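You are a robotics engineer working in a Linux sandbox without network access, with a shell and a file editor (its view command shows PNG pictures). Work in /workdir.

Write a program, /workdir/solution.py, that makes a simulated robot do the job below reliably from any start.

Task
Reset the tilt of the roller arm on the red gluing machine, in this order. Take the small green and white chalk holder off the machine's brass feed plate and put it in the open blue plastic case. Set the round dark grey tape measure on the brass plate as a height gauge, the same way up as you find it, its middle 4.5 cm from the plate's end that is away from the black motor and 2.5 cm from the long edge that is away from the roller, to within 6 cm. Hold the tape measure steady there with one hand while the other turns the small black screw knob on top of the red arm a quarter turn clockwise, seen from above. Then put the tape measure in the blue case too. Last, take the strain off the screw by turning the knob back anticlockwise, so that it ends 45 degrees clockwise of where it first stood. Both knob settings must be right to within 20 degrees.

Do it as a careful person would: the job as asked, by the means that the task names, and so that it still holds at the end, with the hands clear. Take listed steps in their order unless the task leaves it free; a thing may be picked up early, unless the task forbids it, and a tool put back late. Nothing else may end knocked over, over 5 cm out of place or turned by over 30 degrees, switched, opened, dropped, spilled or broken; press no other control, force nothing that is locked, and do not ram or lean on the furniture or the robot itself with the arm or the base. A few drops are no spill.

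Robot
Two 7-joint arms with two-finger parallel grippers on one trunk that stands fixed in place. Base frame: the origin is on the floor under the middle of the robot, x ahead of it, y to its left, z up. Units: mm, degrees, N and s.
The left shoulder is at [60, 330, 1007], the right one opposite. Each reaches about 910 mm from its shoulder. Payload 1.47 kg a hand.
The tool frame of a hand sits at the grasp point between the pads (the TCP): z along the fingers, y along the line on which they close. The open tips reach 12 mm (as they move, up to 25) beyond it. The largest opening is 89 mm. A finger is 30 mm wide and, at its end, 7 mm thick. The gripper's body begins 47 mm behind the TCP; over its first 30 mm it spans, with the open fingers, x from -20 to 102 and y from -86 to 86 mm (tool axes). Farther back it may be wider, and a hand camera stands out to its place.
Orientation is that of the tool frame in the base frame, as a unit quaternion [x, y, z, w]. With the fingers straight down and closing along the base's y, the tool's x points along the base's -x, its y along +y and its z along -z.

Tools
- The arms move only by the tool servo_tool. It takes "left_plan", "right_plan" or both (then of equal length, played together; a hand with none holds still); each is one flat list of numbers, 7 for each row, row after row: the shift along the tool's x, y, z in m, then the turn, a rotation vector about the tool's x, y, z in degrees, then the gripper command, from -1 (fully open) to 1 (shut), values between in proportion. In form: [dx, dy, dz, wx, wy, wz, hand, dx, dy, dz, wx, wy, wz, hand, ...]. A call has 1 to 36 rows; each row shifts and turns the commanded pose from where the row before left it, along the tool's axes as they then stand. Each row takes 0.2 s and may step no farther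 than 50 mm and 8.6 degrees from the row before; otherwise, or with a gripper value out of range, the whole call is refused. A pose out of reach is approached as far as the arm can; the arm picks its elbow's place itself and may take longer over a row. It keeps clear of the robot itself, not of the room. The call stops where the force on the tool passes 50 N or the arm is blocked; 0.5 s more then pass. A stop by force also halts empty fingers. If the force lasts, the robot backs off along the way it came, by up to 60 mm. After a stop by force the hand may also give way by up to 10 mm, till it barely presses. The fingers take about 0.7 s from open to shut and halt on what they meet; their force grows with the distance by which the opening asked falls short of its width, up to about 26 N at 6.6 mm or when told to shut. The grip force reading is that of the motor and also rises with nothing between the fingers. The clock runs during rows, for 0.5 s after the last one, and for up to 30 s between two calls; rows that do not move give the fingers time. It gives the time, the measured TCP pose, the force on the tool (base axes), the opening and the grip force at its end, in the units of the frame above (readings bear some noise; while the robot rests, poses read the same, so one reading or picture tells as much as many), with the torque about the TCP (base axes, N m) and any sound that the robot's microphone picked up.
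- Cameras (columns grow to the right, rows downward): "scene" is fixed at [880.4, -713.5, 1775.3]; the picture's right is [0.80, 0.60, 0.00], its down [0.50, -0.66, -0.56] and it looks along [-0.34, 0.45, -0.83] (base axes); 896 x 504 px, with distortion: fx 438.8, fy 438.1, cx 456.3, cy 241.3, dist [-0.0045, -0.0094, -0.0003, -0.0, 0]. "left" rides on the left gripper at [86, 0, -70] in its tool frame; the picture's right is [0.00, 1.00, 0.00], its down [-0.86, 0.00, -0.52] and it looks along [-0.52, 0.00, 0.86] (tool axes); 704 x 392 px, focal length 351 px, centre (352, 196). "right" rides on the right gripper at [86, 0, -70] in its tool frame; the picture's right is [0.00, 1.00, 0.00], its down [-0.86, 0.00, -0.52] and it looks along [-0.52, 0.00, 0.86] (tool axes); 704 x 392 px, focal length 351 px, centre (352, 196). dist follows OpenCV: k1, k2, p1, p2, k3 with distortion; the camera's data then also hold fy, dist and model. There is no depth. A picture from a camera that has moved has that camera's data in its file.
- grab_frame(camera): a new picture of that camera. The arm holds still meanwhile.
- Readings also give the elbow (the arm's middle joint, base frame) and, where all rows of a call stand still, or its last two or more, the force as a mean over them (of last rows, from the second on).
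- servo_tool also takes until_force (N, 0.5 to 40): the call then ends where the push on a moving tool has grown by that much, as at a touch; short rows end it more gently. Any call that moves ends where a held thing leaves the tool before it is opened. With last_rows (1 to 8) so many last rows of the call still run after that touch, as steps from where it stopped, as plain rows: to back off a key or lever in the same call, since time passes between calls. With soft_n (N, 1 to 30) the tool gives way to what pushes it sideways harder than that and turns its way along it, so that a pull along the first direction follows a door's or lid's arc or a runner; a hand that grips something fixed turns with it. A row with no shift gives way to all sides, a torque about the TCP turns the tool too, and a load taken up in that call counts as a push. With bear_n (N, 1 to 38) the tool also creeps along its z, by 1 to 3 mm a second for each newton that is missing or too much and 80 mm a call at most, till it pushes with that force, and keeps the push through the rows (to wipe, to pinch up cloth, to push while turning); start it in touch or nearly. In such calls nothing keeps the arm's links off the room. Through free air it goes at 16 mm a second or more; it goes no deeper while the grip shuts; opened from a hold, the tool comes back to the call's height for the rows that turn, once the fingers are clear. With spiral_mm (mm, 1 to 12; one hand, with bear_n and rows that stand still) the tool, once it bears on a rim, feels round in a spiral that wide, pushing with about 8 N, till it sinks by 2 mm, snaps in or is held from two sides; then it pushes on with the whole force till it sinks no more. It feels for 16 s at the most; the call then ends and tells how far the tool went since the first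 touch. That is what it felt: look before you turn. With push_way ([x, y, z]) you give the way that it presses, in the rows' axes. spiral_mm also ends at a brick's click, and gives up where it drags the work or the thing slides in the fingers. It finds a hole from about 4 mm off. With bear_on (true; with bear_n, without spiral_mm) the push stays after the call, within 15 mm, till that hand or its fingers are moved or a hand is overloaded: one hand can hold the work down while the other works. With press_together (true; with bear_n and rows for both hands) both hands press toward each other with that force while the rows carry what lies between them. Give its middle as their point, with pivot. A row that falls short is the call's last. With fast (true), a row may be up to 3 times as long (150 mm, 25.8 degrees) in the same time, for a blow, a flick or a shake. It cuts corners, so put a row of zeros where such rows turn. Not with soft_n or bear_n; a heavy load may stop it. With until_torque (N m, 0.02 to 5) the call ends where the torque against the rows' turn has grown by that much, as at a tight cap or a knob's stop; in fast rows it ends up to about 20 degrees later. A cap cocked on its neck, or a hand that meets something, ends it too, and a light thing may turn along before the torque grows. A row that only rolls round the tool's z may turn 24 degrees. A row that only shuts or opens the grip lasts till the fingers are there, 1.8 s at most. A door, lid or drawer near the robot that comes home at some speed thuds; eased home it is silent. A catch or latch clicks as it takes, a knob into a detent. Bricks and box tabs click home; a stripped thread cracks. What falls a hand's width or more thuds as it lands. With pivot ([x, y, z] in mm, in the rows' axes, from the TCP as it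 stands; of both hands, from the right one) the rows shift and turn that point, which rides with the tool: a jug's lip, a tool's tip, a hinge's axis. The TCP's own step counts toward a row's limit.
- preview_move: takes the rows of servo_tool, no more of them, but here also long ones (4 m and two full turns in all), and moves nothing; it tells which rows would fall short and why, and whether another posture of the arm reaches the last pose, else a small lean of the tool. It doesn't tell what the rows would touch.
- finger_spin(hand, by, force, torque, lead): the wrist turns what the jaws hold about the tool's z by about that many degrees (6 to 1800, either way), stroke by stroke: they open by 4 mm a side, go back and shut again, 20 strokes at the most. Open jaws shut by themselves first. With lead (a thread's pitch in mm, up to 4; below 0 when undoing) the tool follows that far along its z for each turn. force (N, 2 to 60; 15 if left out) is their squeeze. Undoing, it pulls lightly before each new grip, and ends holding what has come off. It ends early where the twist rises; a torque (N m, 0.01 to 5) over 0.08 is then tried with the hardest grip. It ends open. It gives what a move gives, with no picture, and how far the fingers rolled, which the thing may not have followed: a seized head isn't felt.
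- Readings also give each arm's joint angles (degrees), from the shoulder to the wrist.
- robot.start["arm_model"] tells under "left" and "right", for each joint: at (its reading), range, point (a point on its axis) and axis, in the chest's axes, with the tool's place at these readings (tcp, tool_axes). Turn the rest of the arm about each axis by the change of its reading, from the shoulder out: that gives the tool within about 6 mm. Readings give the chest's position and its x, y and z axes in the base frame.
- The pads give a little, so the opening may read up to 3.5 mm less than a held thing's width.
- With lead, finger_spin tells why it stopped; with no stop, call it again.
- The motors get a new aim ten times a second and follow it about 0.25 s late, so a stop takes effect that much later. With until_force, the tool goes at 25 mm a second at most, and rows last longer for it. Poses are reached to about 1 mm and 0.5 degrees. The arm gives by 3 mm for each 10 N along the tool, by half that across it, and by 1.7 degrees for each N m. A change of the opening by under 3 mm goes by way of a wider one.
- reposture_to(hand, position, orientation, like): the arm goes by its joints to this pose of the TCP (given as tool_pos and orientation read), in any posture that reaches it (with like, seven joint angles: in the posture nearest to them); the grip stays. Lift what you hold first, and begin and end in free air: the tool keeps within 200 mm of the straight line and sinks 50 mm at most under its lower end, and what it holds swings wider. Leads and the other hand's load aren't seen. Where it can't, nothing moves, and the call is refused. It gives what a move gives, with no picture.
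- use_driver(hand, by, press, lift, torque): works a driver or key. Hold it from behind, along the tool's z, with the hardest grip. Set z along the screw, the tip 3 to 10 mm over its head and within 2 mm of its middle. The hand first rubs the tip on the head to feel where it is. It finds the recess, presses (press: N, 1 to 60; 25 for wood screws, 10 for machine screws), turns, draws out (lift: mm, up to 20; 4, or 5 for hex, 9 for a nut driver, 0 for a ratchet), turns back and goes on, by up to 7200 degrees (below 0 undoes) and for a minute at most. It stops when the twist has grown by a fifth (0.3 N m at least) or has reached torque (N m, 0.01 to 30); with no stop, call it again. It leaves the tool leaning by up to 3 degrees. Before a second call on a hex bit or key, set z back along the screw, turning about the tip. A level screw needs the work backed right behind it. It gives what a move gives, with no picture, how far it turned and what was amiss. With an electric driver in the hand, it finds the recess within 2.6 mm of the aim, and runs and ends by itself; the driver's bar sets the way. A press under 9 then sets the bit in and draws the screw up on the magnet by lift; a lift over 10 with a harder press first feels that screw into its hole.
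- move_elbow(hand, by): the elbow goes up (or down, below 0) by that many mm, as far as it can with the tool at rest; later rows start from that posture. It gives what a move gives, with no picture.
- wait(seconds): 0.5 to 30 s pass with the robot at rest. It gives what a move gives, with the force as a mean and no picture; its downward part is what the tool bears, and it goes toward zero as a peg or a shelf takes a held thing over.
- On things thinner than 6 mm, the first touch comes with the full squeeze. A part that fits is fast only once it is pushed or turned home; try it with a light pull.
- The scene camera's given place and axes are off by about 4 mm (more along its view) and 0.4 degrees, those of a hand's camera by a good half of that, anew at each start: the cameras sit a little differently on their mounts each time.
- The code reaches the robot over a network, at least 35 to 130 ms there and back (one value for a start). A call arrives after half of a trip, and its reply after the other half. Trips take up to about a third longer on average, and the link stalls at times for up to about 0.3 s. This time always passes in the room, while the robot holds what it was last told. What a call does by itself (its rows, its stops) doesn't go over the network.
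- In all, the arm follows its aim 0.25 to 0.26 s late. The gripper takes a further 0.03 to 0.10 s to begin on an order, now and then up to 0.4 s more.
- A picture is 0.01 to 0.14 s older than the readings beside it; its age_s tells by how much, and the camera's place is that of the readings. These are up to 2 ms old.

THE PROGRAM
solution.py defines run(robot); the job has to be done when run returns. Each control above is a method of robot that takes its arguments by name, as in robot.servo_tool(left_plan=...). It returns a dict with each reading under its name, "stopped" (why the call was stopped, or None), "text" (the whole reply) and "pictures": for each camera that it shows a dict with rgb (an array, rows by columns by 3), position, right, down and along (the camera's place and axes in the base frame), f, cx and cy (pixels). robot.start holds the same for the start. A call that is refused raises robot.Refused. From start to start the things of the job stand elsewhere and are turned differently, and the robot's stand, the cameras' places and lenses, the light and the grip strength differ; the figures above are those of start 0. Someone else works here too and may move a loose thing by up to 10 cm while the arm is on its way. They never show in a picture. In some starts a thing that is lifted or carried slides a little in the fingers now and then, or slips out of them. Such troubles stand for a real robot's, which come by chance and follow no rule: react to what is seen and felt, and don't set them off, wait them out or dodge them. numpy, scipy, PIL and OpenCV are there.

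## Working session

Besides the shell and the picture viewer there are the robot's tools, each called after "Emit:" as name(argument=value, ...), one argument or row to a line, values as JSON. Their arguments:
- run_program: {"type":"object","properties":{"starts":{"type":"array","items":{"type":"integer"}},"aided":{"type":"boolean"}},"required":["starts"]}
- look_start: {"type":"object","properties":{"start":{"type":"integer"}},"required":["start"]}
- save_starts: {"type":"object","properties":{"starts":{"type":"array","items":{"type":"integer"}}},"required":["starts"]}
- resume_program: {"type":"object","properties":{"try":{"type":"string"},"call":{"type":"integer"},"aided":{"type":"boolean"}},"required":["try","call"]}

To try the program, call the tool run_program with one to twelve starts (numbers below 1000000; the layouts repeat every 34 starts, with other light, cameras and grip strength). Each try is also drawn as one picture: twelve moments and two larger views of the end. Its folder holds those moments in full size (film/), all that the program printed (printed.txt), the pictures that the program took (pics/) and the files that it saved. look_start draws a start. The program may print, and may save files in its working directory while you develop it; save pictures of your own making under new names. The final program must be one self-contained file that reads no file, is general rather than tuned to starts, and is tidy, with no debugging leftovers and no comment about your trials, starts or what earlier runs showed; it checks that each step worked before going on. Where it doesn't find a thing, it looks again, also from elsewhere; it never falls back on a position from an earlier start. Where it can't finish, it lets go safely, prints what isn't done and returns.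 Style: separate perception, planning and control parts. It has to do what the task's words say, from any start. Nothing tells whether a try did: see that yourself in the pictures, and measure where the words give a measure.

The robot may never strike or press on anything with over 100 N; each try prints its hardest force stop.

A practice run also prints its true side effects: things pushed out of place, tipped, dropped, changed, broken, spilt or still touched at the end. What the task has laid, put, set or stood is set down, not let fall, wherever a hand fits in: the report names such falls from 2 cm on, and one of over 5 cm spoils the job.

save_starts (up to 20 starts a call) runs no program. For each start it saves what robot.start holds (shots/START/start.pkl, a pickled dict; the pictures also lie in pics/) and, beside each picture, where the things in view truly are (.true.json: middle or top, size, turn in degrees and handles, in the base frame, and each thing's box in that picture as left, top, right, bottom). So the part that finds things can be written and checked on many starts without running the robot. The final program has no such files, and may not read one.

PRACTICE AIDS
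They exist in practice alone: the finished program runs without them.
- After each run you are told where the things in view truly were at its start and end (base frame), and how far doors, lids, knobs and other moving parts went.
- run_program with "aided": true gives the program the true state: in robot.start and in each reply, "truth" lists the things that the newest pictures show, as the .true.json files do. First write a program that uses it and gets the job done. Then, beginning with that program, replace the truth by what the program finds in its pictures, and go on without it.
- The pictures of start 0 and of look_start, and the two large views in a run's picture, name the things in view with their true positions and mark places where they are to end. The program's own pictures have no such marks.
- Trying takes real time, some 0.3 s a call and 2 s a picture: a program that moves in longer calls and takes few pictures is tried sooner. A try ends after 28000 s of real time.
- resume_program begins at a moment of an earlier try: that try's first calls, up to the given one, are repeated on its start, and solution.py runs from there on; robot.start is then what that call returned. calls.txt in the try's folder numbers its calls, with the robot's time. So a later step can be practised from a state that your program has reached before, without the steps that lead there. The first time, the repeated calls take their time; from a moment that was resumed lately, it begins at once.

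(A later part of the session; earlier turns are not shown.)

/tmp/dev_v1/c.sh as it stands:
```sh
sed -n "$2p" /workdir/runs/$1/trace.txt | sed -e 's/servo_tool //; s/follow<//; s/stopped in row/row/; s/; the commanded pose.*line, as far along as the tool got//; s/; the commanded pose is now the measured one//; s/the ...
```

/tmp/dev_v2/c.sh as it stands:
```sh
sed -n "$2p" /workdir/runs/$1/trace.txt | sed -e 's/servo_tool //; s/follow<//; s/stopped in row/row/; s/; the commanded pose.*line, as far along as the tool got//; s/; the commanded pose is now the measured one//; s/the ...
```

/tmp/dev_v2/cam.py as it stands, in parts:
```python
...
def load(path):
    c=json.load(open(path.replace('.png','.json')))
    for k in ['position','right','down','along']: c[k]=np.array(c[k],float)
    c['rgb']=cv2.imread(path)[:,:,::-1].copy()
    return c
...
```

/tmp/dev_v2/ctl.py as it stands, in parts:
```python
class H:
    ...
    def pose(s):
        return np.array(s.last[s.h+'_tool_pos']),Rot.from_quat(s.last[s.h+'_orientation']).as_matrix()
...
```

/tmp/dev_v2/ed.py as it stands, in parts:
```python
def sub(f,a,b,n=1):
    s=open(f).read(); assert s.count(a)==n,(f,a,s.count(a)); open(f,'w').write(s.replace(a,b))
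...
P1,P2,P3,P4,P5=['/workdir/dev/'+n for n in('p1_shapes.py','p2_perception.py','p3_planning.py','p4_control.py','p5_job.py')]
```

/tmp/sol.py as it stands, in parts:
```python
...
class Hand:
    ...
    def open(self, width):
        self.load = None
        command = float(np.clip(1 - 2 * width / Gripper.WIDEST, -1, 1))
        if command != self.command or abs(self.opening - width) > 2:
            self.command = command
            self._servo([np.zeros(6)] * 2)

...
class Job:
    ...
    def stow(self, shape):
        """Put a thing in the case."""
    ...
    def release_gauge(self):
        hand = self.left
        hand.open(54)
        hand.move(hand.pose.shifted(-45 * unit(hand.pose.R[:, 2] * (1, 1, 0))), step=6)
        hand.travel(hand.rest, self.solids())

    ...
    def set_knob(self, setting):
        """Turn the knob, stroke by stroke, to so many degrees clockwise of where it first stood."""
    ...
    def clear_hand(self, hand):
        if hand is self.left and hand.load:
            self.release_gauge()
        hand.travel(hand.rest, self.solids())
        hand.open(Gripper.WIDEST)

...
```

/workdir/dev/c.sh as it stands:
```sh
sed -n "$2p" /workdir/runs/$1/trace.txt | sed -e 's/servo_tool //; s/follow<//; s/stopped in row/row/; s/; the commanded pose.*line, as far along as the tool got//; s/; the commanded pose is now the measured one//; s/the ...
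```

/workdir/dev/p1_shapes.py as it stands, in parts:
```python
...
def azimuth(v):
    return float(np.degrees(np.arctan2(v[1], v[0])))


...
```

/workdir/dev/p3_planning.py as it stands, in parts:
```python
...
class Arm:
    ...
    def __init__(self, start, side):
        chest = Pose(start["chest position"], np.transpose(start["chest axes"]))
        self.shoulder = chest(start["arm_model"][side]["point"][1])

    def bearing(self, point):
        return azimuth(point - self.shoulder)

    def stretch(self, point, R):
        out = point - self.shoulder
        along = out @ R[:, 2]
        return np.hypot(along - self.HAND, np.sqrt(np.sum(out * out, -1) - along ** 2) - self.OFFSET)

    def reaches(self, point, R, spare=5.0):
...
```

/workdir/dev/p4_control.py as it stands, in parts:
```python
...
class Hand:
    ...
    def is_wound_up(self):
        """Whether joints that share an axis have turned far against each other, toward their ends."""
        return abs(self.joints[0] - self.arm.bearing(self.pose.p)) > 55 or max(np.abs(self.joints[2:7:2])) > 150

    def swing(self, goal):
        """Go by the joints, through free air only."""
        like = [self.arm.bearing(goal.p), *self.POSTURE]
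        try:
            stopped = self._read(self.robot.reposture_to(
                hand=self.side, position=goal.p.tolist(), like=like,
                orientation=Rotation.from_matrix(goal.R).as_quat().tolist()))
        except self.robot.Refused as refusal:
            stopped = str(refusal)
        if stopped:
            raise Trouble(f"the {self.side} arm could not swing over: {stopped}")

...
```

```bash
cd /workdir && cat dev/p5_job.py
```

```text
# ======================================================================================================
# The job
# ======================================================================================================

class Job:
    # Overviews of the right arm's reach: bearing, and distances of the camera and its target from the shoulder.
    SWEEP = ((-12, 620, 830), (18, 470, 470), (38, 570, 700))
    WIDER_SWEEP = ((-45, 560, 680), (-15, 470, 470), (10, 600, 760), (60, 520, 600))
    # Close views of the machine: camera position in its frame, and which way is up in the picture.
    MACHINE_VIEWS = (((20, -20, 340), 35), ((-30, -50, 340), 95), ((20, -150, 300), 0), ((0, 90, 340), -10))
    TRIES = 8

    def __init__(self, robot):
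        self.robot, self.left, self.right = robot, Hand(robot, "left"), Hand(robot, "right")
        self.scene = None
        self.fallen = set()                           # the things that may lie any way up
        self.doubted = []                             # poses at which a last look did not show the thing
        self.knob, self.knob_turn = None, 0.0

    def solids(self, without=None):
        if self.scene:
            return self.scene.solids(without)
        return [Box(Pose(), (-2000, 2000), (-2000, 2000), (0, self.right.arm.shoulder[2]))]

    # ---- Looking

    def look_from(self, eye, target, facing=None):
        hand = self.right
        solids = self.solids(without=hand.load and hand.load.shape)
        if hand.is_wound_up and not hand.load:
            hand.travel(hand.rest, solids)
            hand.swing(hand.rest)
        hand.travel(plan_look(hand.arm, eye, target, hand.points, solids, facing, 22 if hand.load else 0), solids)
        if not hand.load:
            hand.open(Gripper.WIDEST)
        return hand.look()

    def sweep(self, sectors):
        shoulder = self.right.arm.shoulder
        return [self.look_from(shoulder + near * heading(bearing) + 330 * Z,
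                               shoulder + far * heading(bearing) - 250 * Z) for bearing, near, far in sectors]

    def look_round(self, place):
        return [self.look_from(place + 150 * heading(way) + 380 * Z, place + 90 * heading(way))
                for way in self.scene.machine.yaw + np.array([-90, 180, 90])]

    def survey(self):
        """Find the machine, calibrate the right hand's camera on the way, and note the loose things."""
        for hand in (self.left, self.right):
            hand.swing(hand.rest)
        shoulder, fixed = self.right.arm.shoulder, View(self.robot.start["pictures"]["scene"])
        wide = self.sweep(self.SWEEP)
        rough = find_machine(wide + [fixed], shoulder)
        if not rough:
            wide += self.sweep(self.WIDER_SWEEP)
            rough = find_machine(wide, shoulder)
        if not rough:
            raise Trouble("the machine was not found")
        close = [self.look_from(rough(eye), rough((40, 20, 0)), wrap(rough.yaw + up))
                 for eye, up in self.MACHINE_VIEWS]
        self.right.mount = calibrate_mount(wide + close)
        for view in wide + close:
            view.remount(self.right.mount)
        machine = fit_machine(close, find_machine(close, shoulder) or rough)
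        if machine.score < 0.5:
            raise Trouble("the machine was not made out clearly")
        self.scene = Scene(machine.pose)
        for views, shape, middle, half in ((wide, Case, self.bench, 450), (wide, Tape, self.bench, 450),
                                           (close, Chalk, machine.pose.p, 150)):
            self.keep(shape, find(views, shape, self.scene, middle, half))

    @property
    def bench(self):
        """The middle of the part of the table that the right arm works on."""
        return self.right.arm.shoulder + 550 * heading(20)

    def keep(self, shape, pose):
        if pose:
            self.scene.things[shape] = pose
        return pose

    def note(self, views, shape, middle, half, plain_views):
        """Search the pictures for a thing, first as it usually stands, and keep its pose."""
        pose = next(filter(None, (find(some, shape, self.scene, middle, half) for some in plain_views)), None)
        if shape in self.fallen or not pose and shape is not Case:
            pose = len(views) > 1 and find_fallen(views, shape, self.scene, middle, half, pose)
        return self.keep(shape, pose)

    def look_closely(self, shape, place, again=True):
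        """Look for a thing from above a place; if that is not enough, from both sides of there."""
        machine, views = self.scene.machine, []
        away = heading(self.right.arm.bearing(place) - 90)
        if place[2] > machine.p[2] - 20:
            away = machine.R @ Y * (1 if machine.local(place)[1] > 50 else -1)
        for side in (45, -90, 130):
            views.append(self.look_from(place + side * away + (300 if shape is Case else 260) * Z, place))
            pose = self.note(views, shape, place, 160, [[view] for view in views])
            if pose and again and np.linalg.norm(pose.p - place) > 70:
                return self.look_closely(shape, pose.p, again=False)
            if pose:
                return views[-1]
        return None

    def likely_places(self, shape):
        """Where to look for a thing: where it was, then wherever wider and wider overviews suggest."""
        known, machine = self.scene.things.get(shape), self.scene.machine
        if known:
            yield known.p
            views = self.look_round(known.p)
            if self.note(views, shape, known.p, 300, [views]):
                yield self.scene.things[shape].p
        if shape is Chalk:
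            yield from (machine(plate) for plate in (Machine.FAR_PLATE, (0, 0, 0)))
        for sectors in (self.SWEEP, self.WIDER_SWEEP):
            views = self.sweep(sectors)
            if self.note(views, shape, self.bench, 450, [views]):
                yield self.scene.things[shape].p

    def locate(self, shape):
        """Find a thing anew. Returns a close picture that shows it."""
        last_seen = self.scene.things.get(shape)
        for place in self.likely_places(shape):
            view = self.look_closely(shape, place)
            if view:
                return view
            self.keep(shape, last_seen)
        raise Trouble(f"{shape.NAME} was not found")

    def last_look(self, shape):
        """How a thing lies compared with its known pose, seen from where the hand is.

        Part of it may be hidden from there. So if it was missed here before and then found unmoved, that counts.
        """
        known = self.scene.things[shape]
        seen = confirm(self.right.look(), shape, known)
        if not seen and all(known.distance(pose) > 4 for pose in self.doubted):
            self.doubted.append(known)
            raise Moved(f"{shape.NAME} does not show where it was seen")
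        return (seen or known) @ known.inverse()

    def lose(self, shape):
        """Take a thing that slipped to lie under the hand."""
        self.scene.things[shape] = Pose(self.scene.under(self.right.pose.p) + shape.RISE * Z)
        self.fallen.add(shape)

    # ---- Picking up and setting down

    def grip(self, grasp, hover):
        """Close the right hand on a thing, with a look at it from the hover pose and one just before."""
        hand, shape, back = self.right, grasp.shape, hover.p - grasp.tool.p
        hand.open(grasp.opening)
        hand.travel(hover, self.solids())
        change = self.last_look(shape)
        tool, self.scene.things[shape] = change @ grasp.tool, change @ self.scene.things[shape]
        hand.settle(tool.shifted(back))
        try:
            touched = hand.feel(tool.shifted(back / 5), 4.0) or hand.feel(tool, 4.0, step=2)
            if touched and hand.pose.distance(tool) > 4.5:
                raise Trouble(f"the fingers met something on the way to {shape.NAME}")
            if touched:
                hand.move(hand.pose.shifted(1.5 * Z))
            self.last_look(shape)
            if abs(hand.shut() - grasp.width) > (3 if shape is Chalk else 4):
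                raise Trouble(f"the fingers did not get hold of {shape.NAME}")
        except Trouble:
            hand.open(grasp.opening)
            hand.move(tool.shifted(back), step=10)
            raise
        miss = tool.local(hand.pose.p) * (1, 0, 1)
        hand.load = grasp._replace(held=grasp.held.shifted(-miss))

    def lift(self):
        hand = self.right
        legs = plan_lift(hand.arm, hand.pose, hand.points, *solids_round(self.scene, hand.load.shape))
        hand.follow([pose for a, b in zip((hand.pose, *legs), legs) for pose in between(a, b, 10, 7)])

    def carry(self, goal):
        hand = self.right
        goal = hand.arm.within_reach(goal)
        hand.travel(goal, self.solids(without=hand.load.shape), plan_exit(self.scene.machine, hand.pose, goal))

    def set_down(self, tool, leeway=16.0):
        """Lower the held thing till it rests, within the leeway of where it should; let go and draw the hand up."""
        hand, grasp = self.right, self.right.load
        touched = hand.pose.p[2] > tool.p[2] + 14 and hand.feel(tool.shifted(12 * Z), 3.0)
        touched = touched or hand.feel(tool.shifted(-leeway * Z), 3.0, step=2)
        if not touched or hand.pose.p[2] > tool.p[2] + leeway:
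            hand.move(hand.arm.within_reach(hand.pose.shifted(50 * Z)))
            raise Trouble(f"{grasp.shape.NAME} did not come to rest where it should")
        thing = self.scene.things[grasp.shape] = hand.pose @ grasp.held
        if abs(hand.pose.p[2] - tool.p[2]) < 8 and thing.tilt < 35:
            self.fallen.discard(grasp.shape)
        else:
            self.fallen.add(grasp.shape)
        hand.open(grasp.width + EASE)
        clear = hand.arm.within_reach(hand.pose.shifted(30 * Z), spare=1)
        hand.follow(between(hand.pose, clear, 8, 7) + between(clear, hand.arm.within_reach(clear.shifted(45 * Z)), 16, 7))

    def put_aside(self):
        """Set the held thing down on the free table, or else where it was taken from."""
        spot = plan_rest(self.right.arm, self.scene, self.right.load)
        tool = spot.tool if spot else self.right.load.tool
        self.carry(tool.shifted(55 * Z))
        self.set_down(tool, leeway=45.0)

    def drag_chalk(self):
        """Draw the holder out onto free plate with the finger tips. Returns whether there was a way to."""
        hand, plan = self.right, plan_drag(self.right.arm, self.scene)
        if not plan:
            return False
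        tool, shift = plan
        hand.shut()
        hand.travel(hand.arm.within_reach(tool.shifted(HOVER * Z)), self.solids())
        hand.settle(tool.shifted((45 if hand.arm.reaches(tool.p + 45 * Z, tool.R) else 30) * Z))
        try:
            touched = hand.feel(tool.shifted(8 * Z), 3.0) or hand.feel(tool.shifted(-7 * Z), 3.0, step=2)
            if touched and hand.pose.distance(tool) < 4:
                hand.slide(shift, 4.0)
        finally:
            hand.move(hand.arm.within_reach(hand.pose.shifted(HOVER * Z)))
        return True

    def fetch_chalk(self, plan_spot):
        arm = self.right.arm
        for drags_left in (2, 1, 0):
            plan = plan_pick(arm, self.scene, Chalk, chalk_grasps(arm, self.scene, 4.5, 75), plan_spot)
            if plan or not drags_left or not self.drag_chalk():
                break
            self.locate(Chalk)
        plan = plan or plan_pick(arm, self.scene, Chalk, chalk_grasps(arm, self.scene, 1.5, 45), plan_spot)
        if not plan:
            raise Trouble(f"there is no room for the fingers at {Chalk.NAME}")
        self.grip(*plan)

    def fetch_tape(self, plan_spot):
        """Grip the tape measure for that spot. If it has toppled, or no grasp serves, move it to free table first."""
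        arm = self.right.arm
        for _ in range(5):
            grasps = tape_grasps(arm, self.scene)
            plan = self.scene.things[Tape].tilt < 20 and plan_pick(arm, self.scene, Tape, grasps, plan_spot)
            if plan:
                return self.grip(*plan)
            plan = plan_pick(arm, self.scene, Tape, grasps, lambda grasp: plan_rest(arm, self.scene, grasp))
            if not plan:
                break
            self.grip(*plan)
            self.lift()
            self.put_aside()
            self.locate(Tape)
        raise Trouble(f"no grasp of {Tape.NAME} leads to its place")

    # ---- The steps

    def is_stowed(self, shape):
        view, things = self.locate(shape), self.scene.things
        if things[shape].distance(things[Case]) < 160 and not confirm(view, Case, things[Case]):
            self.locate(Case)
            self.locate(shape)
        return Case.holds(things[Case], shape, things[shape])

    def stow(self, shape):
        """Put a thing in the case."""
        hand, things = self.right, self.scene.things

        def plan_spot(grasp):
            return plan_stow(hand.arm, self.scene, grasp, room_left)

        if hand.load or Case not in things or shape is Tape:
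            view = self.locate(Case)
            if shape is Tape:
                self.keep(Chalk, find([view], Chalk, self.scene, things[Case].p, 160))
        if not hand.load and self.is_stowed(shape):
            return
        tape_is_in = Tape in things and Case.holds(things[Case], Tape, things[Tape])
        room_left = tape_room(hand.arm, things[Case]) if shape is Chalk and not tape_is_in else None
        if not hand.load:
            (self.fetch_chalk if shape is Chalk else self.fetch_tape)(plan_spot)
            self.lift()
        spot = plan_spot(hand.load)
        if not spot:
            raise Trouble(f"{shape.NAME} does not go into the case as it is held")
        self.carry(spot.tool.shifted(90 * Z))
        change = self.last_look(Case)
        tool, things[Case] = change @ spot.tool, change @ things[Case]
        hand.settle(tool.shifted(45 * Z))
        self.last_look(Case)
        self.set_down(tool)
        if not self.is_stowed(shape):
            raise Trouble(f"{shape.NAME} did not end in the case")

    def on_plate(self):
        tape = self.scene.things[Tape]
        x, y, z = self.scene.machine.local(tape.p) - Machine.GAUGE
        return tape.tilt < 10 and abs(z - Tape.RISE) < 5 and np.hypot(x, y) < 50

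    def set_gauge(self):
        """Stand the tape measure on the plate."""
        hand = self.right
        stands = [gauge_stand(self.scene.machine, self.left.arm, Machine.GAUGE[0] - out) for out in (0, 10, 20)]

        def plan_spot(grasp):
            return plan_stand(hand.arm, self.scene, grasp, stands)

        self.locate(Tape)
        if self.on_plate():
            return
        self.fetch_tape(plan_spot)
        self.lift()
        spot = plan_spot(hand.load)
        if not spot:
            raise Trouble(f"{Tape.NAME} does not go on the plate as it is held")
        self.carry(spot.tool.shifted(40 * Z))
        self.set_down(spot.tool)
        self.locate(Tape)
        if not self.on_plate():
            raise Trouble(f"{Tape.NAME} does not stand in its place")

    def offer_gauge(self):
        """Shift the tape measure along the plate, within the allowance, till the left hand can reach it."""
        hand, stand = self.right, plan_gauge(self.scene.machine, self.left.arm)

        def plan_spot(grasp):
            return plan_stand(hand.arm, self.scene, grasp, [stand])

        for shifts_left in (2, 1, 0):
            tape = self.scene.things[Tape]
            x, y, _ = stand.local(tape.p)
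            if self.on_plate() and abs(x) < 3 and abs(y) < 4 and abs(wrap(tape.yaw - stand.yaw, 180)) < 4:
                return
            if not shifts_left or not self.on_plate():
                raise Trouble(f"{Tape.NAME} does not stand where the left hand can take it")
            self.fetch_tape(plan_spot)
            spot = plan_spot(hand.load)
            if not spot:
                raise Trouble(f"{Tape.NAME} cannot be shifted as it is held")
            hand.move(hand.pose.shifted(12 * Z), step=4)
            hand.move(spot.tool.shifted(12 * Z), step=10)
            self.set_down(spot.tool)
            self.locate(Tape)

    def hold_gauge(self):
        """Pinch the standing tape measure with the left hand."""
        hand, tape = self.left, self.scene.things[Tape]
        tool, _ = plan_pinch(hand.arm, tape)
        back = -unit(tool.R[:, 2] * (1, 1, 0))
        grasp = Grasp(Tape, tool, 54.0, np.ptp(Tape.SPAN[1]), tool.inverse() @ tape, 0)
        hand.open(grasp.opening)
        hand.travel(tool.shifted(90 * back + 30 * Z), self.solids())
        hand.settle(tool.shifted(35 * back))
        touched = hand.feel(tool.shifted(4 * back), 3.0) or hand.feel(tool, 3.0, step=1)
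        if touched or abs(hand.shut() - grasp.width) > 3:
            self.release_gauge()
            raise Trouble(f"the left hand did not get hold of {Tape.NAME}")
        hand.load = grasp

    def release_gauge(self):
        hand = self.left
        hand.open(54)
        hand.move(hand.pose.shifted(-45 * unit(hand.pose.R[:, 2] * (1, 1, 0))), step=6)
        hand.travel(hand.rest, self.solids())

    def read_knob(self, expected):
        """Look at the knob and add up how far it has turned clockwise; its lobes repeat, so `expected` decides."""
        rough = self.knob or self.scene.machine @ Pose(Machine.KNOB)
        for side in (-12, -50, 25):
            view = self.look_from(rough.p + side * heading(self.right.arm.bearing(rough.p)) + 205 * Z, rough.p)
            seen = fit_knob(view, rough)
            if seen:
                if self.knob:
                    self.knob_turn += expected + wrap(self.knob.yaw - seen.yaw - expected, Knob.PERIOD)
                self.knob = seen
                return
        raise Trouble("the knob was not made out")

    def set_knob(self, setting):
        """Turn the knob, stroke by stroke, to so many degrees clockwise of where it first stood."""
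        hand = self.right
        for _ in range(8):
            if self.left.load and not self.left.has_load():
                self.release_gauge()
                raise Trouble(f"the left hand lost {Tape.NAME}")
            rest = setting - self.knob_turn
            if abs(rest) < 5:
                return
            angle = rest / np.ceil(abs(rest) / 32)
            poses = plan_stroke(hand.arm, self.knob, angle)
            hand.open(64)
            hand.travel(poses[0].shifted(HOVER * Z), self.solids())
            hand.settle(poses[0].shifted(40 * Z))
            try:
                if hand.feel(poses[0], 5.0) or abs(hand.shut() - Knob.WIDTH) > 6:
                    raise Trouble("the fingers did not get hold of the knob")
                hand.follow(poses[1:])
            finally:
                hand.open(64)
                hand.move(hand.arm.within_reach(hand.pose.shifted(HOVER * Z)), step=12)
                self.read_knob(0.6 * angle)
        raise Trouble("the knob does not follow the hand")

    def gauged_turn(self):
        """The quarter turn, with the left hand on the tape measure throughout."""
        if plan_pinch(self.left.arm, plan_gauge(self.scene.machine, self.left.arm))[1] < 4:
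            raise Hopeless(f"the left arm is too short to hold {Tape.NAME} on the plate")
        if not self.left.load:
            self.set_gauge()
            self.offer_gauge()
            self.read_knob(0)
            self.hold_gauge()
        self.set_knob(90)
        self.release_gauge()

    def ease_knob(self):
        self.read_knob(0)
        self.set_knob(45)

    def check_case(self):
        for shape in (Chalk, Tape):
            if not self.is_stowed(shape):
                self.stow(shape)

    # ---- Running it

    def attempt(self, step):
        """Try a step till it works. Returns whether it did."""
        keep_load = False
        for _ in range(self.TRIES):
            try:
                if self.right.load and not keep_load:
                    self.put_aside()
                step()
                return True
            except (Trouble, self.robot.Refused) as trouble:
                print(f"Trouble: {trouble}")
                if isinstance(trouble, Hopeless):
                    break
                keep_load = isinstance(trouble, Moved)
                if isinstance(trouble, Slip):
                    self.lose(trouble.shape)
        return False

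    def clear_hand(self, hand):
        if hand is self.left and hand.load:
            self.release_gauge()
        hand.travel(hand.rest, self.solids())
        hand.open(Gripper.WIDEST)

    def run(self):
        steps = [("find the machine", self.survey),
                 ("put the chalk holder in the case", lambda: self.stow(Chalk)),
                 ("set the tape measure on the plate", self.set_gauge),
                 ("hold the tape measure and turn the knob a quarter turn clockwise", self.gauged_turn),
                 ("put the tape measure in the case", lambda: self.stow(Tape)),
                 ("turn the knob back to 45 degrees", self.ease_knob),
                 ("see that both things still lie in the case", self.check_case)]
        while steps and self.attempt(steps[0][1]):
            steps.pop(0)
        undone = [name for name, _ in steps]
        undone += [f"take the {hand.side} hand clear" for hand in (self.right, self.left)
                   if not self.attempt(lambda: self.clear_hand(hand))]
        print("Not done: " + "; ".join(undone) if undone else "The job is done.")


def run(robot):
    Job(robot).run()
```

Emit:
run_program(
  starts=[1,4,5,7,9,10],
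  aided=true,
)

```text
start 1: the program ran to its end; ended at 521 s after 252 calls; force stops 0; side effects: none; picture: runs/021_start1/film.png
truly, at the start (base frame, mm): chalk holder middle [811.0, -449.0, 887.0], turned 25.0 degrees; blue case top [672.0, 125.0, 724.0], turned -46.0 degrees; tape measure middle [406.0, -123.0, 753.0], turned -150.0 degrees; brass feed plate top [779.0, -416.0, 881.0], turned -135.0 degrees; roller gap knob middle [883.0, -554.0, 963.0], turned to -0.0 degrees (shut -180.0, open 540.0)
truly, at the end (base frame, mm): chalk holder middle [666.0, 106.0, 729.0], turned -16.0 degrees; blue case top [672.0, 125.0, 724.0], turned -46.0 degrees; tape measure middle [683.0, 139.0, 757.0], turned 163.0 degrees; brass feed plate top [779.0, -416.0, 881.0], turned -135.0 degrees; roller gap knob middle [883.0, -554.0, 963.0], turned to 44.0 degrees (shut -180.0, open 540.0)
truly, parts that move: roller gap knob turns from -180 (shut) to 540 (open) degrees: -0 at the start, -0.1 to 89.4 on the way, 44 at the end; pressure roller turns from 0 (shut) to 360 (open) degrees: 0 at the start, 0 to 0 on the way, 0 at the end; glue roller turns from 0 (shut) to 360 (open) degrees: 0 at the start, 0 to 0 on the way, 0 at the end; glue valve turns from 65 (shut) to 0 (open) degrees: 65 at the start, 65 to 65 on the way, 65 at the end; pressure arm turns from 0 (shut) to 14 (open) degrees: -0 at the start, -0 to 0.5 on the way, 0.2 at the end; gap screw slides from -3 (shut) to 7 (open) mm: -0 at the start, -0 to -0 on the way, -0 at the end
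Trouble: the chalk holder slipped out of the fingers
Trouble: the chalk holder does not show where it was seen
The job is done.

start 4: the program ran to its end; ended at 406 s after 213 calls; force stops 0; side effects: none; picture: runs/021_start4/film.png
truly, at the start (base frame, mm): chalk holder middle [803.0, -434.0, 887.0], turned -102.0 degrees; blue case top [551.0, 35.0, 724.0], turned -86.0 degrees; tape measure middle [506.0, -118.0, 753.0], turned -25.0 degrees; brass feed plate top [779.0, -416.0, 881.0], turned -135.0 degrees; roller gap knob middle [882.0, -554.0, 963.0], turned to -0.0 degrees (shut -180.0, open 540.0)
truly, at the end (base frame, mm): chalk holder middle [579.0, 31.0, 729.0], turned -117.0 degrees; blue case top [551.0, 35.0, 724.0], turned -86.0 degrees; tape measure middle [531.0, 28.0, 757.0], turned 64.0 degrees; roller gap knob middle [883.0, -554.0, 963.0], turned to 44.5 degrees (shut -180.0, open 540.0); size 43 right insole middle [517.0, -680.0, 888.0]
truly, parts that move: roller gap knob turns from -180 (shut) to 540 (open) degrees: -0 at the start, -0.2 to 88.9 on the way, 44.5 at the end; pressure roller turns from 0 (shut) to 360 (open) degrees: 0 at the start, 0 to 0 on the way, 0 at the end; gap screw slides from -3 (shut) to 7 (open) mm: -0 at the start, -0 to 1 on the way, 0.5 at the end; glue roller turns from 0 (shut) to 360 (open) degrees: 0 at the start, 0 to 0 on the way, 0 at the end; glue valve turns from 65 (shut) to 0 (open) degrees: 65 at the start, 65 to 65 on the way, 65 at the end; pressure arm turns from 0 (shut) to 14 (open) degrees: -0 at the start, -0 to 0.5 on the way, 0.3 at the end
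The job is done.

start 5: the program ran to its end; ended at 418 s after 207 calls; force stops 0; side effects: none; picture: runs/021_start5/film.png
truly, at the start (base frame, mm): chalk holder middle [697.0, -406.0, 887.0], turned 161.0 degrees; blue case top [465.0, -49.0, 724.0], turned 103.0 degrees; tape measure middle [390.0, -245.0, 753.0], turned -162.0 degrees; brass feed plate top [743.0, -452.0, 881.0], turned -135.0 degrees; roller gap knob middle [847.0, -590.0, 963.0], turned to -0.0 degrees (shut -180.0, open 540.0)
truly, at the end (base frame, mm): chalk holder middle [491.0, -43.0, 729.0], turned -106.0 degrees; blue case top [465.0, -49.0, 724.0], turned 103.0 degrees; tape measure middle [448.0, -55.0, 757.0], turned -106.0 degrees; brass feed plate top [743.0, -452.0, 881.0], turned -135.0 degrees; roller gap knob middle [847.0, -589.0, 963.0], turned to 44.2 degrees (shut -180.0, open 540.0)
truly, parts that move: roller gap knob turns from -180 (shut) to 540 (open) degrees: -0 at the start, -0 to 89.8 on the way, 44.2 at the end; pressure roller turns from 0 (shut) to 360 (open) degrees: 0 at the start, 0 to 0 on the way, -0 at the end; gap screw slides from -3 (shut) to 7 (open) mm: -0 at the start, -0 to 1 on the way, 0.5 at the end; glue roller turns from 0 (shut) to 360 (open) degrees: 0 at the start, 0 to 0 on the way, 0 at the end; glue valve turns from 65 (shut) to 0 (open) degrees: 65 at the start, 65 to 65 on the way, 65 at the end; pressure arm turns from 0 (shut) to 14 (open) degrees: -0 at the start, -0 to 0.5 on the way, 0.2 at the end
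The job is done.

start 7: the program ran to its end; ended at 419 s after 223 calls; force stops 0; side effects: none; picture: runs/021_start7/film.png
truly, at the start (base frame, mm): chalk holder middle [784.0, -411.0, 887.0], turned -56.0 degrees; blue case top [483.0, -27.0, 724.0], turned 29.0 degrees; tape measure middle [568.0, -121.0, 753.0], turned -57.0 degrees; brass feed plate top [779.0, -416.0, 881.0], turned -135.0 degrees; roller gap knob middle [883.0, -554.0, 963.0], turned to -0.0 degrees (shut -180.0, open 540.0)
truly, at the end (base frame, mm): chalk holder middle [506.0, -13.0, 729.0], turned -62.0 degrees; blue case top [483.0, -27.0, 724.0], turned 29.0 degrees; tape measure middle [470.0, -46.0, 757.0], turned 109.0 degrees; brass feed plate top [779.0, -416.0, 881.0], turned -135.0 degrees; roller gap knob middle [883.0, -554.0, 963.0], turned to 44.5 degrees (shut -180.0, open 540.0)
truly, parts that move: roller gap knob turns from -180 (shut) to 540 (open) degrees: -0 at the start, -0 to 88.8 on the way, 44.5 at the end; pressure roller turns from 0 (shut) to 360 (open) degrees: 0 at the start, 0 to 0 on the way, 0 at the end; gap screw slides from -3 (shut) to 7 (open) mm: -0 at the start, -0 to -0 on the way, -0 at the end; glue roller turns from 0 (shut) to 360 (open) degrees: 0 at the start, 0 to 0 on the way, 0 at the end; glue valve turns from 65 (shut) to 0 (open) degrees: 65 at the start, 65 to 65 on the way, 65 at the end; pressure arm turns from 0 (shut) to 14 (open) degrees: -0 at the start, -0 to 0.5 on the way, 0.3 at the end
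Trouble: the chalk holder does not show where it was seen
The job is done.

start 9: the program ran to its end; ended at 445 s after 215 calls; force stops 0; side effects: none; picture: runs/021_start9/film.png
truly, at the start (base frame, mm): chalk holder middle [762.0, -479.0, 887.0], turned 34.0 degrees; blue case top [646.0, 79.0, 724.0], turned 178.0 degrees; tape measure middle [411.0, -112.0, 753.0], turned -122.0 degrees; brass feed plate top [743.0, -452.0, 881.0], turned -135.0 degrees; roller gap knob middle [847.0, -590.0, 963.0], turned to -0.0 degrees (shut -180.0, open 540.0)
truly, at the end (base frame, mm): chalk holder middle [636.0, 104.0, 729.0], turned 38.0 degrees; blue case top [646.0, 79.0, 724.0], turned 178.0 degrees; tape measure middle [650.0, 66.0, 757.0], turned -142.0 degrees; brass feed plate top [743.0, -452.0, 881.0], turned -135.0 degrees; roller gap knob middle [847.0, -589.0, 963.0], turned to 45.5 degrees (shut -180.0, open 540.0)
truly, parts that move: roller gap knob turns from -180 (shut) to 540 (open) degrees: -0 at the start, -0.4 to 90.2 on the way, 45.5 at the end; pressure roller turns from 0 (shut) to 360 (open) degrees: 0 at the start, 0 to 0 on the way, -0 at the end; gap screw slides from -3 (shut) to 7 (open) mm: -0 at the start, -0 to 1 on the way, 0.5 at the end; glue roller turns from 0 (shut) to 360 (open) degrees: 0 at the start, 0 to 0 on the way, 0 at the end; glue valve turns from 65 (shut) to 0 (open) degrees: 65 at the start, 65 to 65 on the way, 65 at the end; pressure arm turns from 0 (shut) to 14 (open) degrees: -0 at the start, -0 to 0.5 on the way, 0.3 at the end
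Trouble: the left arm fell short of its aim
The job is done.

start 10: the program ran to its end; ended at 518 s after 260 calls; force stops 0; side effects: none; picture: runs/021_start10/film.png
truly, at the start (base frame, mm): chalk holder middle [816.0, -455.0, 887.0], turned -45.0 degrees; blue case top [535.0, -15.0, 724.0], turned -48.0 degrees; tape measure middle [407.0, -131.0, 753.0], turned -169.0 degrees; brass feed plate top [779.0, -416.0, 881.0], turned -135.0 degrees; roller gap knob middle [883.0, -554.0, 963.0], turned to -0.0 degrees (shut -180.0, open 540.0)
truly, at the end (base frame, mm): chalk holder middle [512.0, -10.0, 729.0], turned 73.0 degrees; blue case top [535.0, -15.0, 724.0], turned -48.0 degrees; tape measure middle [552.0, -14.0, 757.0], turned -108.0 degrees; brass feed plate top [779.0, -416.0, 881.0], turned -135.0 degrees; roller gap knob middle [883.0, -554.0, 963.0], turned to 44.5 degrees (shut -180.0, open 540.0)
truly, parts that move: roller gap knob turns from -180 (shut) to 540 (open) degrees: -0 at the start, -0.2 to 88.7 on the way, 44.5 at the end; pressure roller turns from 0 (shut) to 360 (open) degrees: 0 at the start, 0 to 0 on the way, 0 at the end; gap screw slides from -3 (shut) to 7 (open) mm: -0 at the start, -0 to 1 on the way, 0.5 at the end; glue roller turns from 0 (shut) to 360 (open) degrees: 0 at the start, 0 to 0 on the way, 0 at the end; glue valve turns from 65 (shut) to 0 (open) degrees: 65 at the start, 65 to 65 on the way, 65 at the end; pressure arm turns from 0 (shut) to 14 (open) degrees: -0 at the start, -0 to 0.5 on the way, 0.3 at the end
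Trouble: the tape measure did not come to rest where it should
Trouble: the tape measure slipped out of the fingers
The job is done.
```

```bash
cd /workdir && cat dev/s.py | head -60; python dev/s.py 021_start9 | tail -70
```

```text
# compact summary of a traced run: python s.py RUN [from to]
import sys,re,numpy as np
R=sys.argv[1]; a,b=(int(sys.argv[2]),int(sys.argv[3])) if len(sys.argv)>3 else (0,10**6)
L=open(f'/workdir/runs/{R}/trace.txt').read().splitlines()
N={}
for l in open(f'/workdir/runs/{R}/notes.txt'):
    n,rest=l.split(' ',1); N.setdefault(int(n),[]).append(re.sub(r' +',' ',rest.strip()).replace('confirm','cf').replace('score ','s').replace('[ ','['))
key={'Chalk':'chalk','Tape':'tape','Case':'blue'}
for l in L:
    n=int(l.split()[0]); st=l.split()[1]
    if not a<=n<=b: continue
    T={k:(np.array(eval(p)),y,t) for k,p,y,t in re.findall(r'\[(\w+) +(\[[^\]]*\]) y([-\d.]+) t(\w+)\]',l)}
    if 'grab_frame' in l:
        out=[]
        for x in N.get(n,[]):
            w=x.split(); k=key[w[1]]; m=re.search(r'\[([^\]]*)\] y(-?\d+) t(\d+)',x); s=re.search(r' s(\d\.\d+) d ([\d.]+)',x)
            tr=T.get(k)
            if m and tr:
                p=np.array(m.group(1).split(),float); d=np.linalg.norm(p-tr[0]) if k!='chalk' else np.linalg.norm(p-tr[0]+4.5*np.array([np.cos(np.radians(float(tr[1]))),np.sin(np.radians(float(tr[1]))),0]))
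                e=f"e{d:.0f}/{(float(m.group(2))-float(tr[1])+180)%360-180:.0f}"+(f" t{m.group(3)}/{tr[2]}" if int(m.group(3))>5 or tr[2] not in('None','0','1','2') else '')
            else: e=m.group(0) if m else 'NONE'+(f" true{tr[0].tolist()} y{tr[1]} t{tr[2]}" if tr else '')
            out.append(f"{w[0]} {w[1]} {e}"+(f" s{s.group(1)}" if s else ''))
        k=re.search(r'rolle ([-\d.]+)',l)
        if out: print(n,'; '.join(out))
        elif 'knob' in st and k: print(n,'knob',k.group(1),end=' | ')
        continue
    m=re.search(r't=([\d.]+) p=(\[[^\]]*\]) F=(\[[^\]]*\]) o=([\d.]+)',l); J=re.search(r'J=(\[[^\]]*\])',l)
    odd=J and (abs(eval(J.group(1))[2])>70 or abs(eval(J.group(1))[4])>100)
    big=m and np.abs(eval(m.group(3))).max()>6.5
    if 'STOP' in l or '##' in l or 'REFUSED' in l or odd or big or (st.startswith('shut') and 'knob' not in st) or st.startswith('slide'):
        tail=l[l.index('STOP'):] if 'STOP' in l else l[l.index('##'):] if '##' in l else l[l.index('REFUSED'):] if 'REFUSED' in l else ''
        tail=re.sub(r'the force on the tool changed by as much as was asked.*','TOUCH',tail)
        print(n,'<'.join(st.replace('follow<','').split('<')[:3]),f"t{m.group(1)} {np.round(eval(m.group(2))).astype(int).tolist()} o{m.group(4)}" if m else '',m.group(3) if big else '',J.group(1) if odd else '',tail[:90])
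print()
17 find Case e1/-180; find Tape e2/1; find Chalk e2/0
19 find Chalk e1/0
23 cf Chalk e2/0 s0.86
26 cf Chalk e2/0 s0.78
27 shut<grip<fetch_chalk t86.4 [755, -484, 910] o12.1   
31 cf Case e1/-180 s0.97
34 cf Case e2/-180 s0.91
36 feel<set_down<stow t107.8 [630, 99, 752] o12.1   STOP stopped in row 9 (right hand): TOUCH
43 find Chalk e1/0; cf Case e1/-180 s0.99
45 find Tape e2/1
48 cf Tape e2/0 s0.70
52 cf Tape e1/0 s0.71
53 shut<grip<fetch_tape t136.2 [410, -112, 768] o32.2   
58 feel<set_down<set_gauge t149.9 [701, -430, 929] o32.2   STOP stopped in row 8 (right hand): TOUCH
64 find Tape e2/1
66 find Tape e2/1
69 cf Tape e2/0 s0.77
73 cf Tape e1/1 s0.75
74 shut<grip<fetch_tape t177.7 [701, -431, 937] o31.8   
77 feel<set_down<offer_gauge t182.9 [674, -402, 937] o31.8   STOP stopped in row 9 (right hand): TOUCH
83 find Tape e2/1
85 knob -0.0 | 92 shut<hold_gauge<gauged_turn t214.0 [640, -360, 912] o32.0   
106 knob 29.4 | 114 set_knob<gauged_turn t248.5 [846, -588, 966] o45.2 [-9.9, 6.5, 1.9]  
120 knob 61.3 | 133 knob 90.0 | 139 find Tape e2/0
141 knob 90.0 | 149 shut<hold_gauge<gauged_turn t314.2 [641, -359, 913] o32.0   
155 find Case e2/0; find Chalk e1/-1
157 find Tape e2/0
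160 cf Tape e2/0 s0.76
163 cf Tape e1/1 s0.68
164 shut<grip<fetch_tape t352.6 [675, -401, 938] o32.3   
167 cf Case e2/0 s0.98
170 cf Case e2/0 s0.96
172 feel<set_down<stow t369.4 [647, 64, 781] o32.3   STOP stopped in row 8 (right hand): TOUCH
179 find Tape e2/0; cf Case e2/0 s0.99
182 knob 90.0 | 194 knob 67.4 | 206 knob 45.5 | 208 find Chalk e2/0; cf Case e2/0 s0.99
211 find Tape e2/0; cf Case e2/0 s0.99
```

```bash
cd /workdir && sh dev/c.sh 021_start9 84,93 220; sh dev/c.sh 021_start9 133,153 220; echo; python dev/s.py 021_start10 | cut -c1-200
```

```text
84 travel<look_from<read_knob<gauged_turn R n=8 d=[190. 114.2 99.1] g=-1.00 | t=195.7 p=[791.3, -569, 1064.8] F=[0.4, -0.1, -0.4] o=88.8 J=[-16, 44, -4, 47, 4, 61, -1]
85 look<look_from<read_knob<gauged_turn [chalk [636, 104, 729] y38 t0] [blue [646, 79, 724] y178] [tape [675, -403, 915] y130 t0]
86 open<hold_gauge<gauged_turn L n=2 d=[0. 0. 0.] g=-0.21 | t=197.8 p=[371.4, 548, 1196.7] F=[0.3, -0.2, 0.5] o=53.7
87 travel<hold_gauge<gauged_turn L n=29 d=[-13.9 666.5 527.9] g=-0.21 | t=204.2 p=[582.1, -293.3, 943.2] F=[-0.5, 0.8, -0.4] o=53.7 J=[50, 50, 2, 84, 6, -20, -6]
88 move<settle<hold_gauge<gauged_turn L n=7 d=[-6.5 -0.1 61.8] g=-0.21 | t=206.2 p=[616.3, -334.7, 911.7] F=[1.1, -0.2, 1.3] o=53.7
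89 move<settle<hold_gauge<gauged_turn L n=1 d=[ 0.3 -1. -0.1] g=-0.21 | t=207.1 p=[616.7, -333.5, 912.6] F=[-0.1, -0.1, 0.5] o=53.7
90 feel<hold_gauge<gauged_turn L n=8 d=[12.4 0.1 29.2] g=-0.21 uf=3 | t=210 p=[637, -357.1, 912.3] F=[0.1, 0.3, -0.4] o=53.7
91 feel<hold_gauge<gauged_turn L n=5 d=[1.6 0.1 4.3] g=-0.21 uf=3 | t=211.6 p=[640.5, -360.3, 912.3] F=[-0.2, 0.7, -0.3] o=53.7
92 shut<hold_gauge<gauged_turn L n=3 d=[0. 0. 0.] g=1.00 | t=214 p=[640.4, -360.4, 912.5] F=[0, 0.3, 1.5] o=32
93 has_load<set_knob<gauged_turn wait | t=215.1 p=[791.4, -569, 1065] F=[-0.7, 0.1, -0.2] o=88.8 Lo=32 LF=[-0.2, 0.5, 2.5]
133 look<look_from<read_knob<set_knob<gauged_turn [chalk [636, 104, 729] y38 t0] [blue [646, 79, 724] y178] [tape [676, -403, 915] y129 t0] [rolle 90]
134 has_load<set_knob<gauged_turn wait | t=278.2 p=[791.1, -570.1, 1065.1] F=[0.2, 0, 0.2] o=88.8 Lo=32 LF=[-0.4, -0.1, 2.6]
135 open<release_gauge<gauged_turn L n=2 d=[0. 0. 0.] g=-0.21 | t=279.6 p=[640, -360.3, 911.4] F=[0.3, -0.3, 0.1] o=53.4
136 move<release_gauge<gauged_turn L n=8 d=[-18.2 0. -41.2] g=-0.21 | t=281.8 p=[611.8, -326.5, 911.6] F=[-0.5, -0.2, -0.2] o=53.4
137 travel<release_gauge<gauged_turn L n=30 d=[ -6.5 -669.8 -601.6] g=-0.21 | t=288.5 p=[363.9, 544.2, 1202.7] F=[-0.6, 0.4, -0.6] o=53.4 J=[3, -36, -22, 113, -19, 82, 17]
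138 travel<LOC R n=8 d=[-192. -107.9 -102. ] g=-1.00 | t=291 p=[603.4, -414.8, 1072.1] F=[-0.8, -0.4, 0] o=88.8 J=[-6, -7, -5, 118, 14, 40, -11]
139 look<LOC<set_gauge [chalk [636, 104, 729] y38 t0] [blue [646, 79, 724] y178] [tape [676, -403, 915] y129 t0] [rolle 90]
140 travel<look_from<read_knob<gauged_turn R n=8 d=[188.9 113.7 99.3] g=-1.00 | t=296.5 p=[789.9, -567.8, 1065.9] F=[0, -0.2, 0.3] o=88.8 J=[-13, 44, -10, 49, 8, 60, -3]
141 look<look_from<read_knob<gauged_turn [chalk [636, 104, 729] y38 t0] [blue [646, 79, 724] y178] [tape [676, -403, 915] y129 t0] [rolle 90]
142 travel<hold_gauge<gauged_turn move_elbow | t=298.5 p=[364.3, 543.6, 1202.6] F=[-0.4, -1.2, -0.2] o=53.4 J=[-6, -34, -17, 114, -14, 80, 13]
143 travel<hold_gauge<gauged_turn L n=29 d=[ -1.3 652.8 538.5] g=-0.21 | t=305.1 p=[585.7, -287.9, 940.2] F=[0.7, 0, -1.1] o=53.4 J=[41, 51, 18, 83, 23, -21, -33]
144 move<settle<hold_gauge<gauged_turn L n=7 d=[-2.9 3.1 62.2] g=-0.21 | t=307.1 p=[620.7, -332.9, 912.1] F=[-1.1, -0.9, 0.5] o=53.4
145 move<settle<hold_gauge<gauged_turn L n=1 d=[-0.6 1.6 -1.3] g=-0.21 | t=307.9 p=[619.2, -331.5, 912.2] F=[0, -0.6, -0.3] o=53.4
146 move<settle<hold_gauge<gauged_turn L n=1 d=[0.1 1.3 0.6] g=-0.21 | t=308.7 p=[618.7, -334, 911.5] F=[0, 0, -0.7] o=53.4
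147 feel<hold_gauge<gauged_turn L n=8 d=[12.7 -0.6 27.2] g=-0.21 uf=3 | t=310.9 p=[637.9, -356.2, 911.9] F=[-0.5, -1, -0.3] o=53.4
148 feel<hold_gauge<gauged_turn L n=5 d=[2. 0.1 4.2] g=-0.21 uf=3 | t=312.6 p=[640.8, -359.3, 912.3] F=[-0.5, 0, 0.3] o=53.4
149 shut<hold_gauge<gauged_turn L n=3 d=[0. 0. 0.] g=1.00 | t=314.2 p=[641, -359.4, 912.9] F=[-0.6, 0.2, 0.1] o=32
150 has_load<set_knob<gauged_turn wait | t=315.3 p=[789.7, -568.2, 1065.9] F=[-0.3, 0.2, -0.5] o=88.8 Lo=32 LF=[0.5, 0.5, -0.5]
151 open<release_gauge<gauged_turn L n=2 d=[0. 0. 0.] g=-0.21 | t=316.5 p=[641, -359.4, 912.9] F=[0.4, -0.4, 0.2] o=53.7
152 move<release_gauge<gauged_turn L n=8 d=[-18.2 -0. -41.2] g=-0.21 | t=318.7 p=[612.9, -326.7, 912.6] F=[-0.5, -0.3, 0] o=53.7
153 travel<release_gauge<gauged_turn L n=30 d=[ -15.9 -663.6 -605.1] g=-0.21 | t=325.4 p=[372.4, 548.6, 1198.4] F=[0.2, -0.3, -0.4] o=53.7 J=[10, -37, -27, 112, -23, 82, 19]

17 find Case e1/-180; find Tape e2/0; find Chalk e1/0
19 find Chalk e1/0
22 cf Chalk e2/0 s0.76
28 cf Chalk e2/0 s0.79
29 shut<grip<fetch_chalk t82.2 [806, -449, 912] o13.0   
32 cf Case e1/-180 s0.97
36 cf Case e1/-180 s0.96
38 feel<set_down<stow t100.9 [514, -22, 755] o13.0   STOP stopped in row 9 (right hand): TOUCH
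45 find Chalk e2/0; cf Case e1/-180 s0.98
47 find Tape e1/0
50 cf Tape e2/0 s0.73
55 cf Tape e2/-1 s0.73
56 shut<grip<fetch_tape t128.0 [406, -131, 771] o31.9   
61 feel<set_down<set_gauge t141.2 [737, -393, 938] o31.9   STOP stopped in row 6 (right hand): TOUCH
67 find Tape e1/0
69 find Tape e1/0
72 cf Tape e1/0 s0.73
76 cf Tape e1/-1 s0.82
77 shut<grip<fetch_tape t169.6 [738, -394, 938] o32.3   
80 feel<set_down<offer_gauge t174.5 [712, -370, 939] o32.3   STOP stopped in row 8 (right hand): TOUCH
86 find Tape e1/0
88 knob -0.0 | 96 shut<hold_gauge<gauged_turn t204.6 [674, -330, 913] o32.2   
110 knob 29.3 | 124 knob 59.9 | 137 knob 88.7 | 143 find Case e1/-180; find Chalk e2/0
145 find Tape e2/0
148 cf Tape e2/0 s0.71
152 cf Tape e1/-1 s0.67
153 shut<grip<fetch_tape t307.5 [710, -367, 938] o32.0   
156 cf Case e1/-180 s0.97
159 cf Case e1/-180 s0.87
160 feel<set_down<stow t320.6 [563, -27, 798] o32.0   STOP stopped in row 9 (right hand): TOUCH
165 feel<set_down<put_aside t330.6 [426, -203, 794] o32.0   STOP stopped in row 11 (right hand): TOUCH
172 find Case e1/-180; find Chalk e1/0
175 find Tape e2/0
177 find Tape e2/0; find_fallen Tape e2/0
181 cf Tape e1/0 s0.69
185 cf Tape e2/-1 s0.74
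186 shut<grip<fetch_tape t383.5 [427, -198, 771] o31.7   
187 lift<stow t386.2 [428, -199, 851] o0.2   STOP stopped in row 9 (right hand): the held thing left the tool; the commanded pose is no
194 find Case e1/-180; find Chalk e2/0
196 find Tape e2/0
199 find Tape e2/0; find_fallen Tape e2/0
203 cf Tape e2/-1 s0.73
207 cf Tape e1/-1 s0.75
208 shut<grip<fetch_tape t432.1 [425, -201, 769] o32.3   
212 cf Case e1/-180 s0.95
214 cf Case e1/-180 s0.89
216 feel<set_down<stow t445.4 [551, -15, 773] o32.3   STOP stopped in row 9 (right hand): TOUCH
223 find Tape e2/0; cf Case e1/-180 s0.98
226 knob 88.7 | 240 knob 66.6 | 252 knob 44.5 | 254 find Chalk e2/0; cf Case e1/-180 s0.98
256 find Tape e2/0; cf Case e1/-180 s0.98
```

```bash
cd /workdir && cat dev/ed.py dev/build.sh dev/dbuild.sh; head -3 runs/021_start9/trace.txt | cut -c1-220; python - <<'E'
import pickle,numpy as np
s=pickle.load(open('/workdir/shots/0/start.pkl','rb'))
for side in ('left','right'):
    m=s['arm_model'][side]; print(side, np.round(m['axis'],2).tolist(), m['range'])
E
```

```text
def sub(f,a,b,n=1):
    s=open(f).read(); assert s.count(a)==n,(f,a,s.count(a)); open(f,'w').write(s.replace(a,b))
def cut(f,a,b,new):
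    s=open(f).read(); i=s.index(a); j=s.index(b,i) if b else len(s); open(f,'w').write(s[:i]+new+s[j:])
P1,P2,P3,P4,P5=['/workdir/dev/'+n for n in('p1_shapes.py','p2_perception.py','p3_planning.py','p4_control.py','p5_job.py')]
cd /workdir; cat dev/p1_shapes.py dev/p2_perception.py dev/p3_planning.py dev/p4_control.py dev/p5_job.py > solution.py 2>/dev/null
cd /workdir && sh dev/build.sh && cat dev/x_trace.py >> solution.py
1 swing<survey reposture_to  | t=3.4 p=[371.1, 548.8, 1196.2] F=[1.4, 0.3, -0.8] o=88.8 J=[-19, -32, -11, 114, -8, 77, 6]
2 swing<survey reposture_to  | t=6.9 p=[438.6, -363.0, 1196.5] F=[0.3, -0.2, -0.7] o=88.9 J=[-5, -31, 0, 114, 0, 77, 0]
3 follow<travel<look_from<sweep<survey servo_tool R n=8 d=[207.6  61.   86.4] g=-1.00  | t=9.3 p=[654.1, -456.2, 1225.0] F=[0.1, 0.3, -0.3] o=88.9 J=[-8, -3, -4, 98, 0, 43, 0]
left [[0.0, 0.0, -1.0], [0.72, 0.7, 0.0], [0.08, -0.08, -0.99], [0.77, 0.63, 0.01], [-0.62, 0.76, -0.18], [0.77, 0.63, 0.0], [0.0, 0.0, 1.0]] [[-175.0, 175.0], [-116.0, 118.0], [-175.0, 175.0], [-3.0, 181.0], [-175.0, 175.0], [-95.0, 178.0], [-175.0, 175.0]]
right [[0.0, 0.0, 1.0], [-0.78, 0.63, 0.0], [-0.3, -0.37, 0.88], [-0.69, 0.72, 0.06], [0.59, 0.51, 0.62], [-0.65, 0.76, -0.0], [0.0, -0.0, -1.0]] [[-175.0, 175.0], [-116.0, 118.0], [-175.0, 175.0], [-3.0, 181.0], [-175.0, 175.0], [-95.0, 178.0], [-175.0, 175.0]]
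```

```bash
cd /workdir/dev && cp -r /workdir/dev /tmp/dev_v3 && python - <<'E'
from ed import *
sub(P3,'''        self.shoulder = chest(start["arm_model"][side]["point"][1])

    def bearing(self, point):
        return azimuth(point - self.shoulder)
''','''        self.shoulder = chest(start["arm_model"][side]["point"][1])
        self.sense = np.sign(start["arm_model"][side]["axis"][0][2])

    def bearing(self, point):
        return azimuth(point - self.shoulder)

    def first_joint(self, point):
        """The reading of the first joint when the arm points straight at the point."""
        return float(self.sense * self.bearing(point))
''')
sub(P4,"abs(self.joints[0] - self.arm.bearing(self.pose.p)) > 55","abs(self.joints[0] - self.arm.first_joint(self.pose.p)) > 55")
sub(P4,"like = [self.arm.bearing(goal.p), *self.POSTURE]","like = [self.arm.first_joint(goal.p), *self.POSTURE]")
sub(P5,'''        self.set_knob(90)
        self.release_gauge()
''','''        self.set_knob(90)
''')
sub(P5,'''                 ("put the tape measure in the case", lambda: self.stow(Tape)),
''','''                 ("let go of the tape measure", lambda: self.clear_hand(self.left)),
                 ("put the tape measure in the case", lambda: self.stow(Tape)),
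''')
E
cd /workdir; sh dev/dbuild.sh
```

```text
(no output)
```

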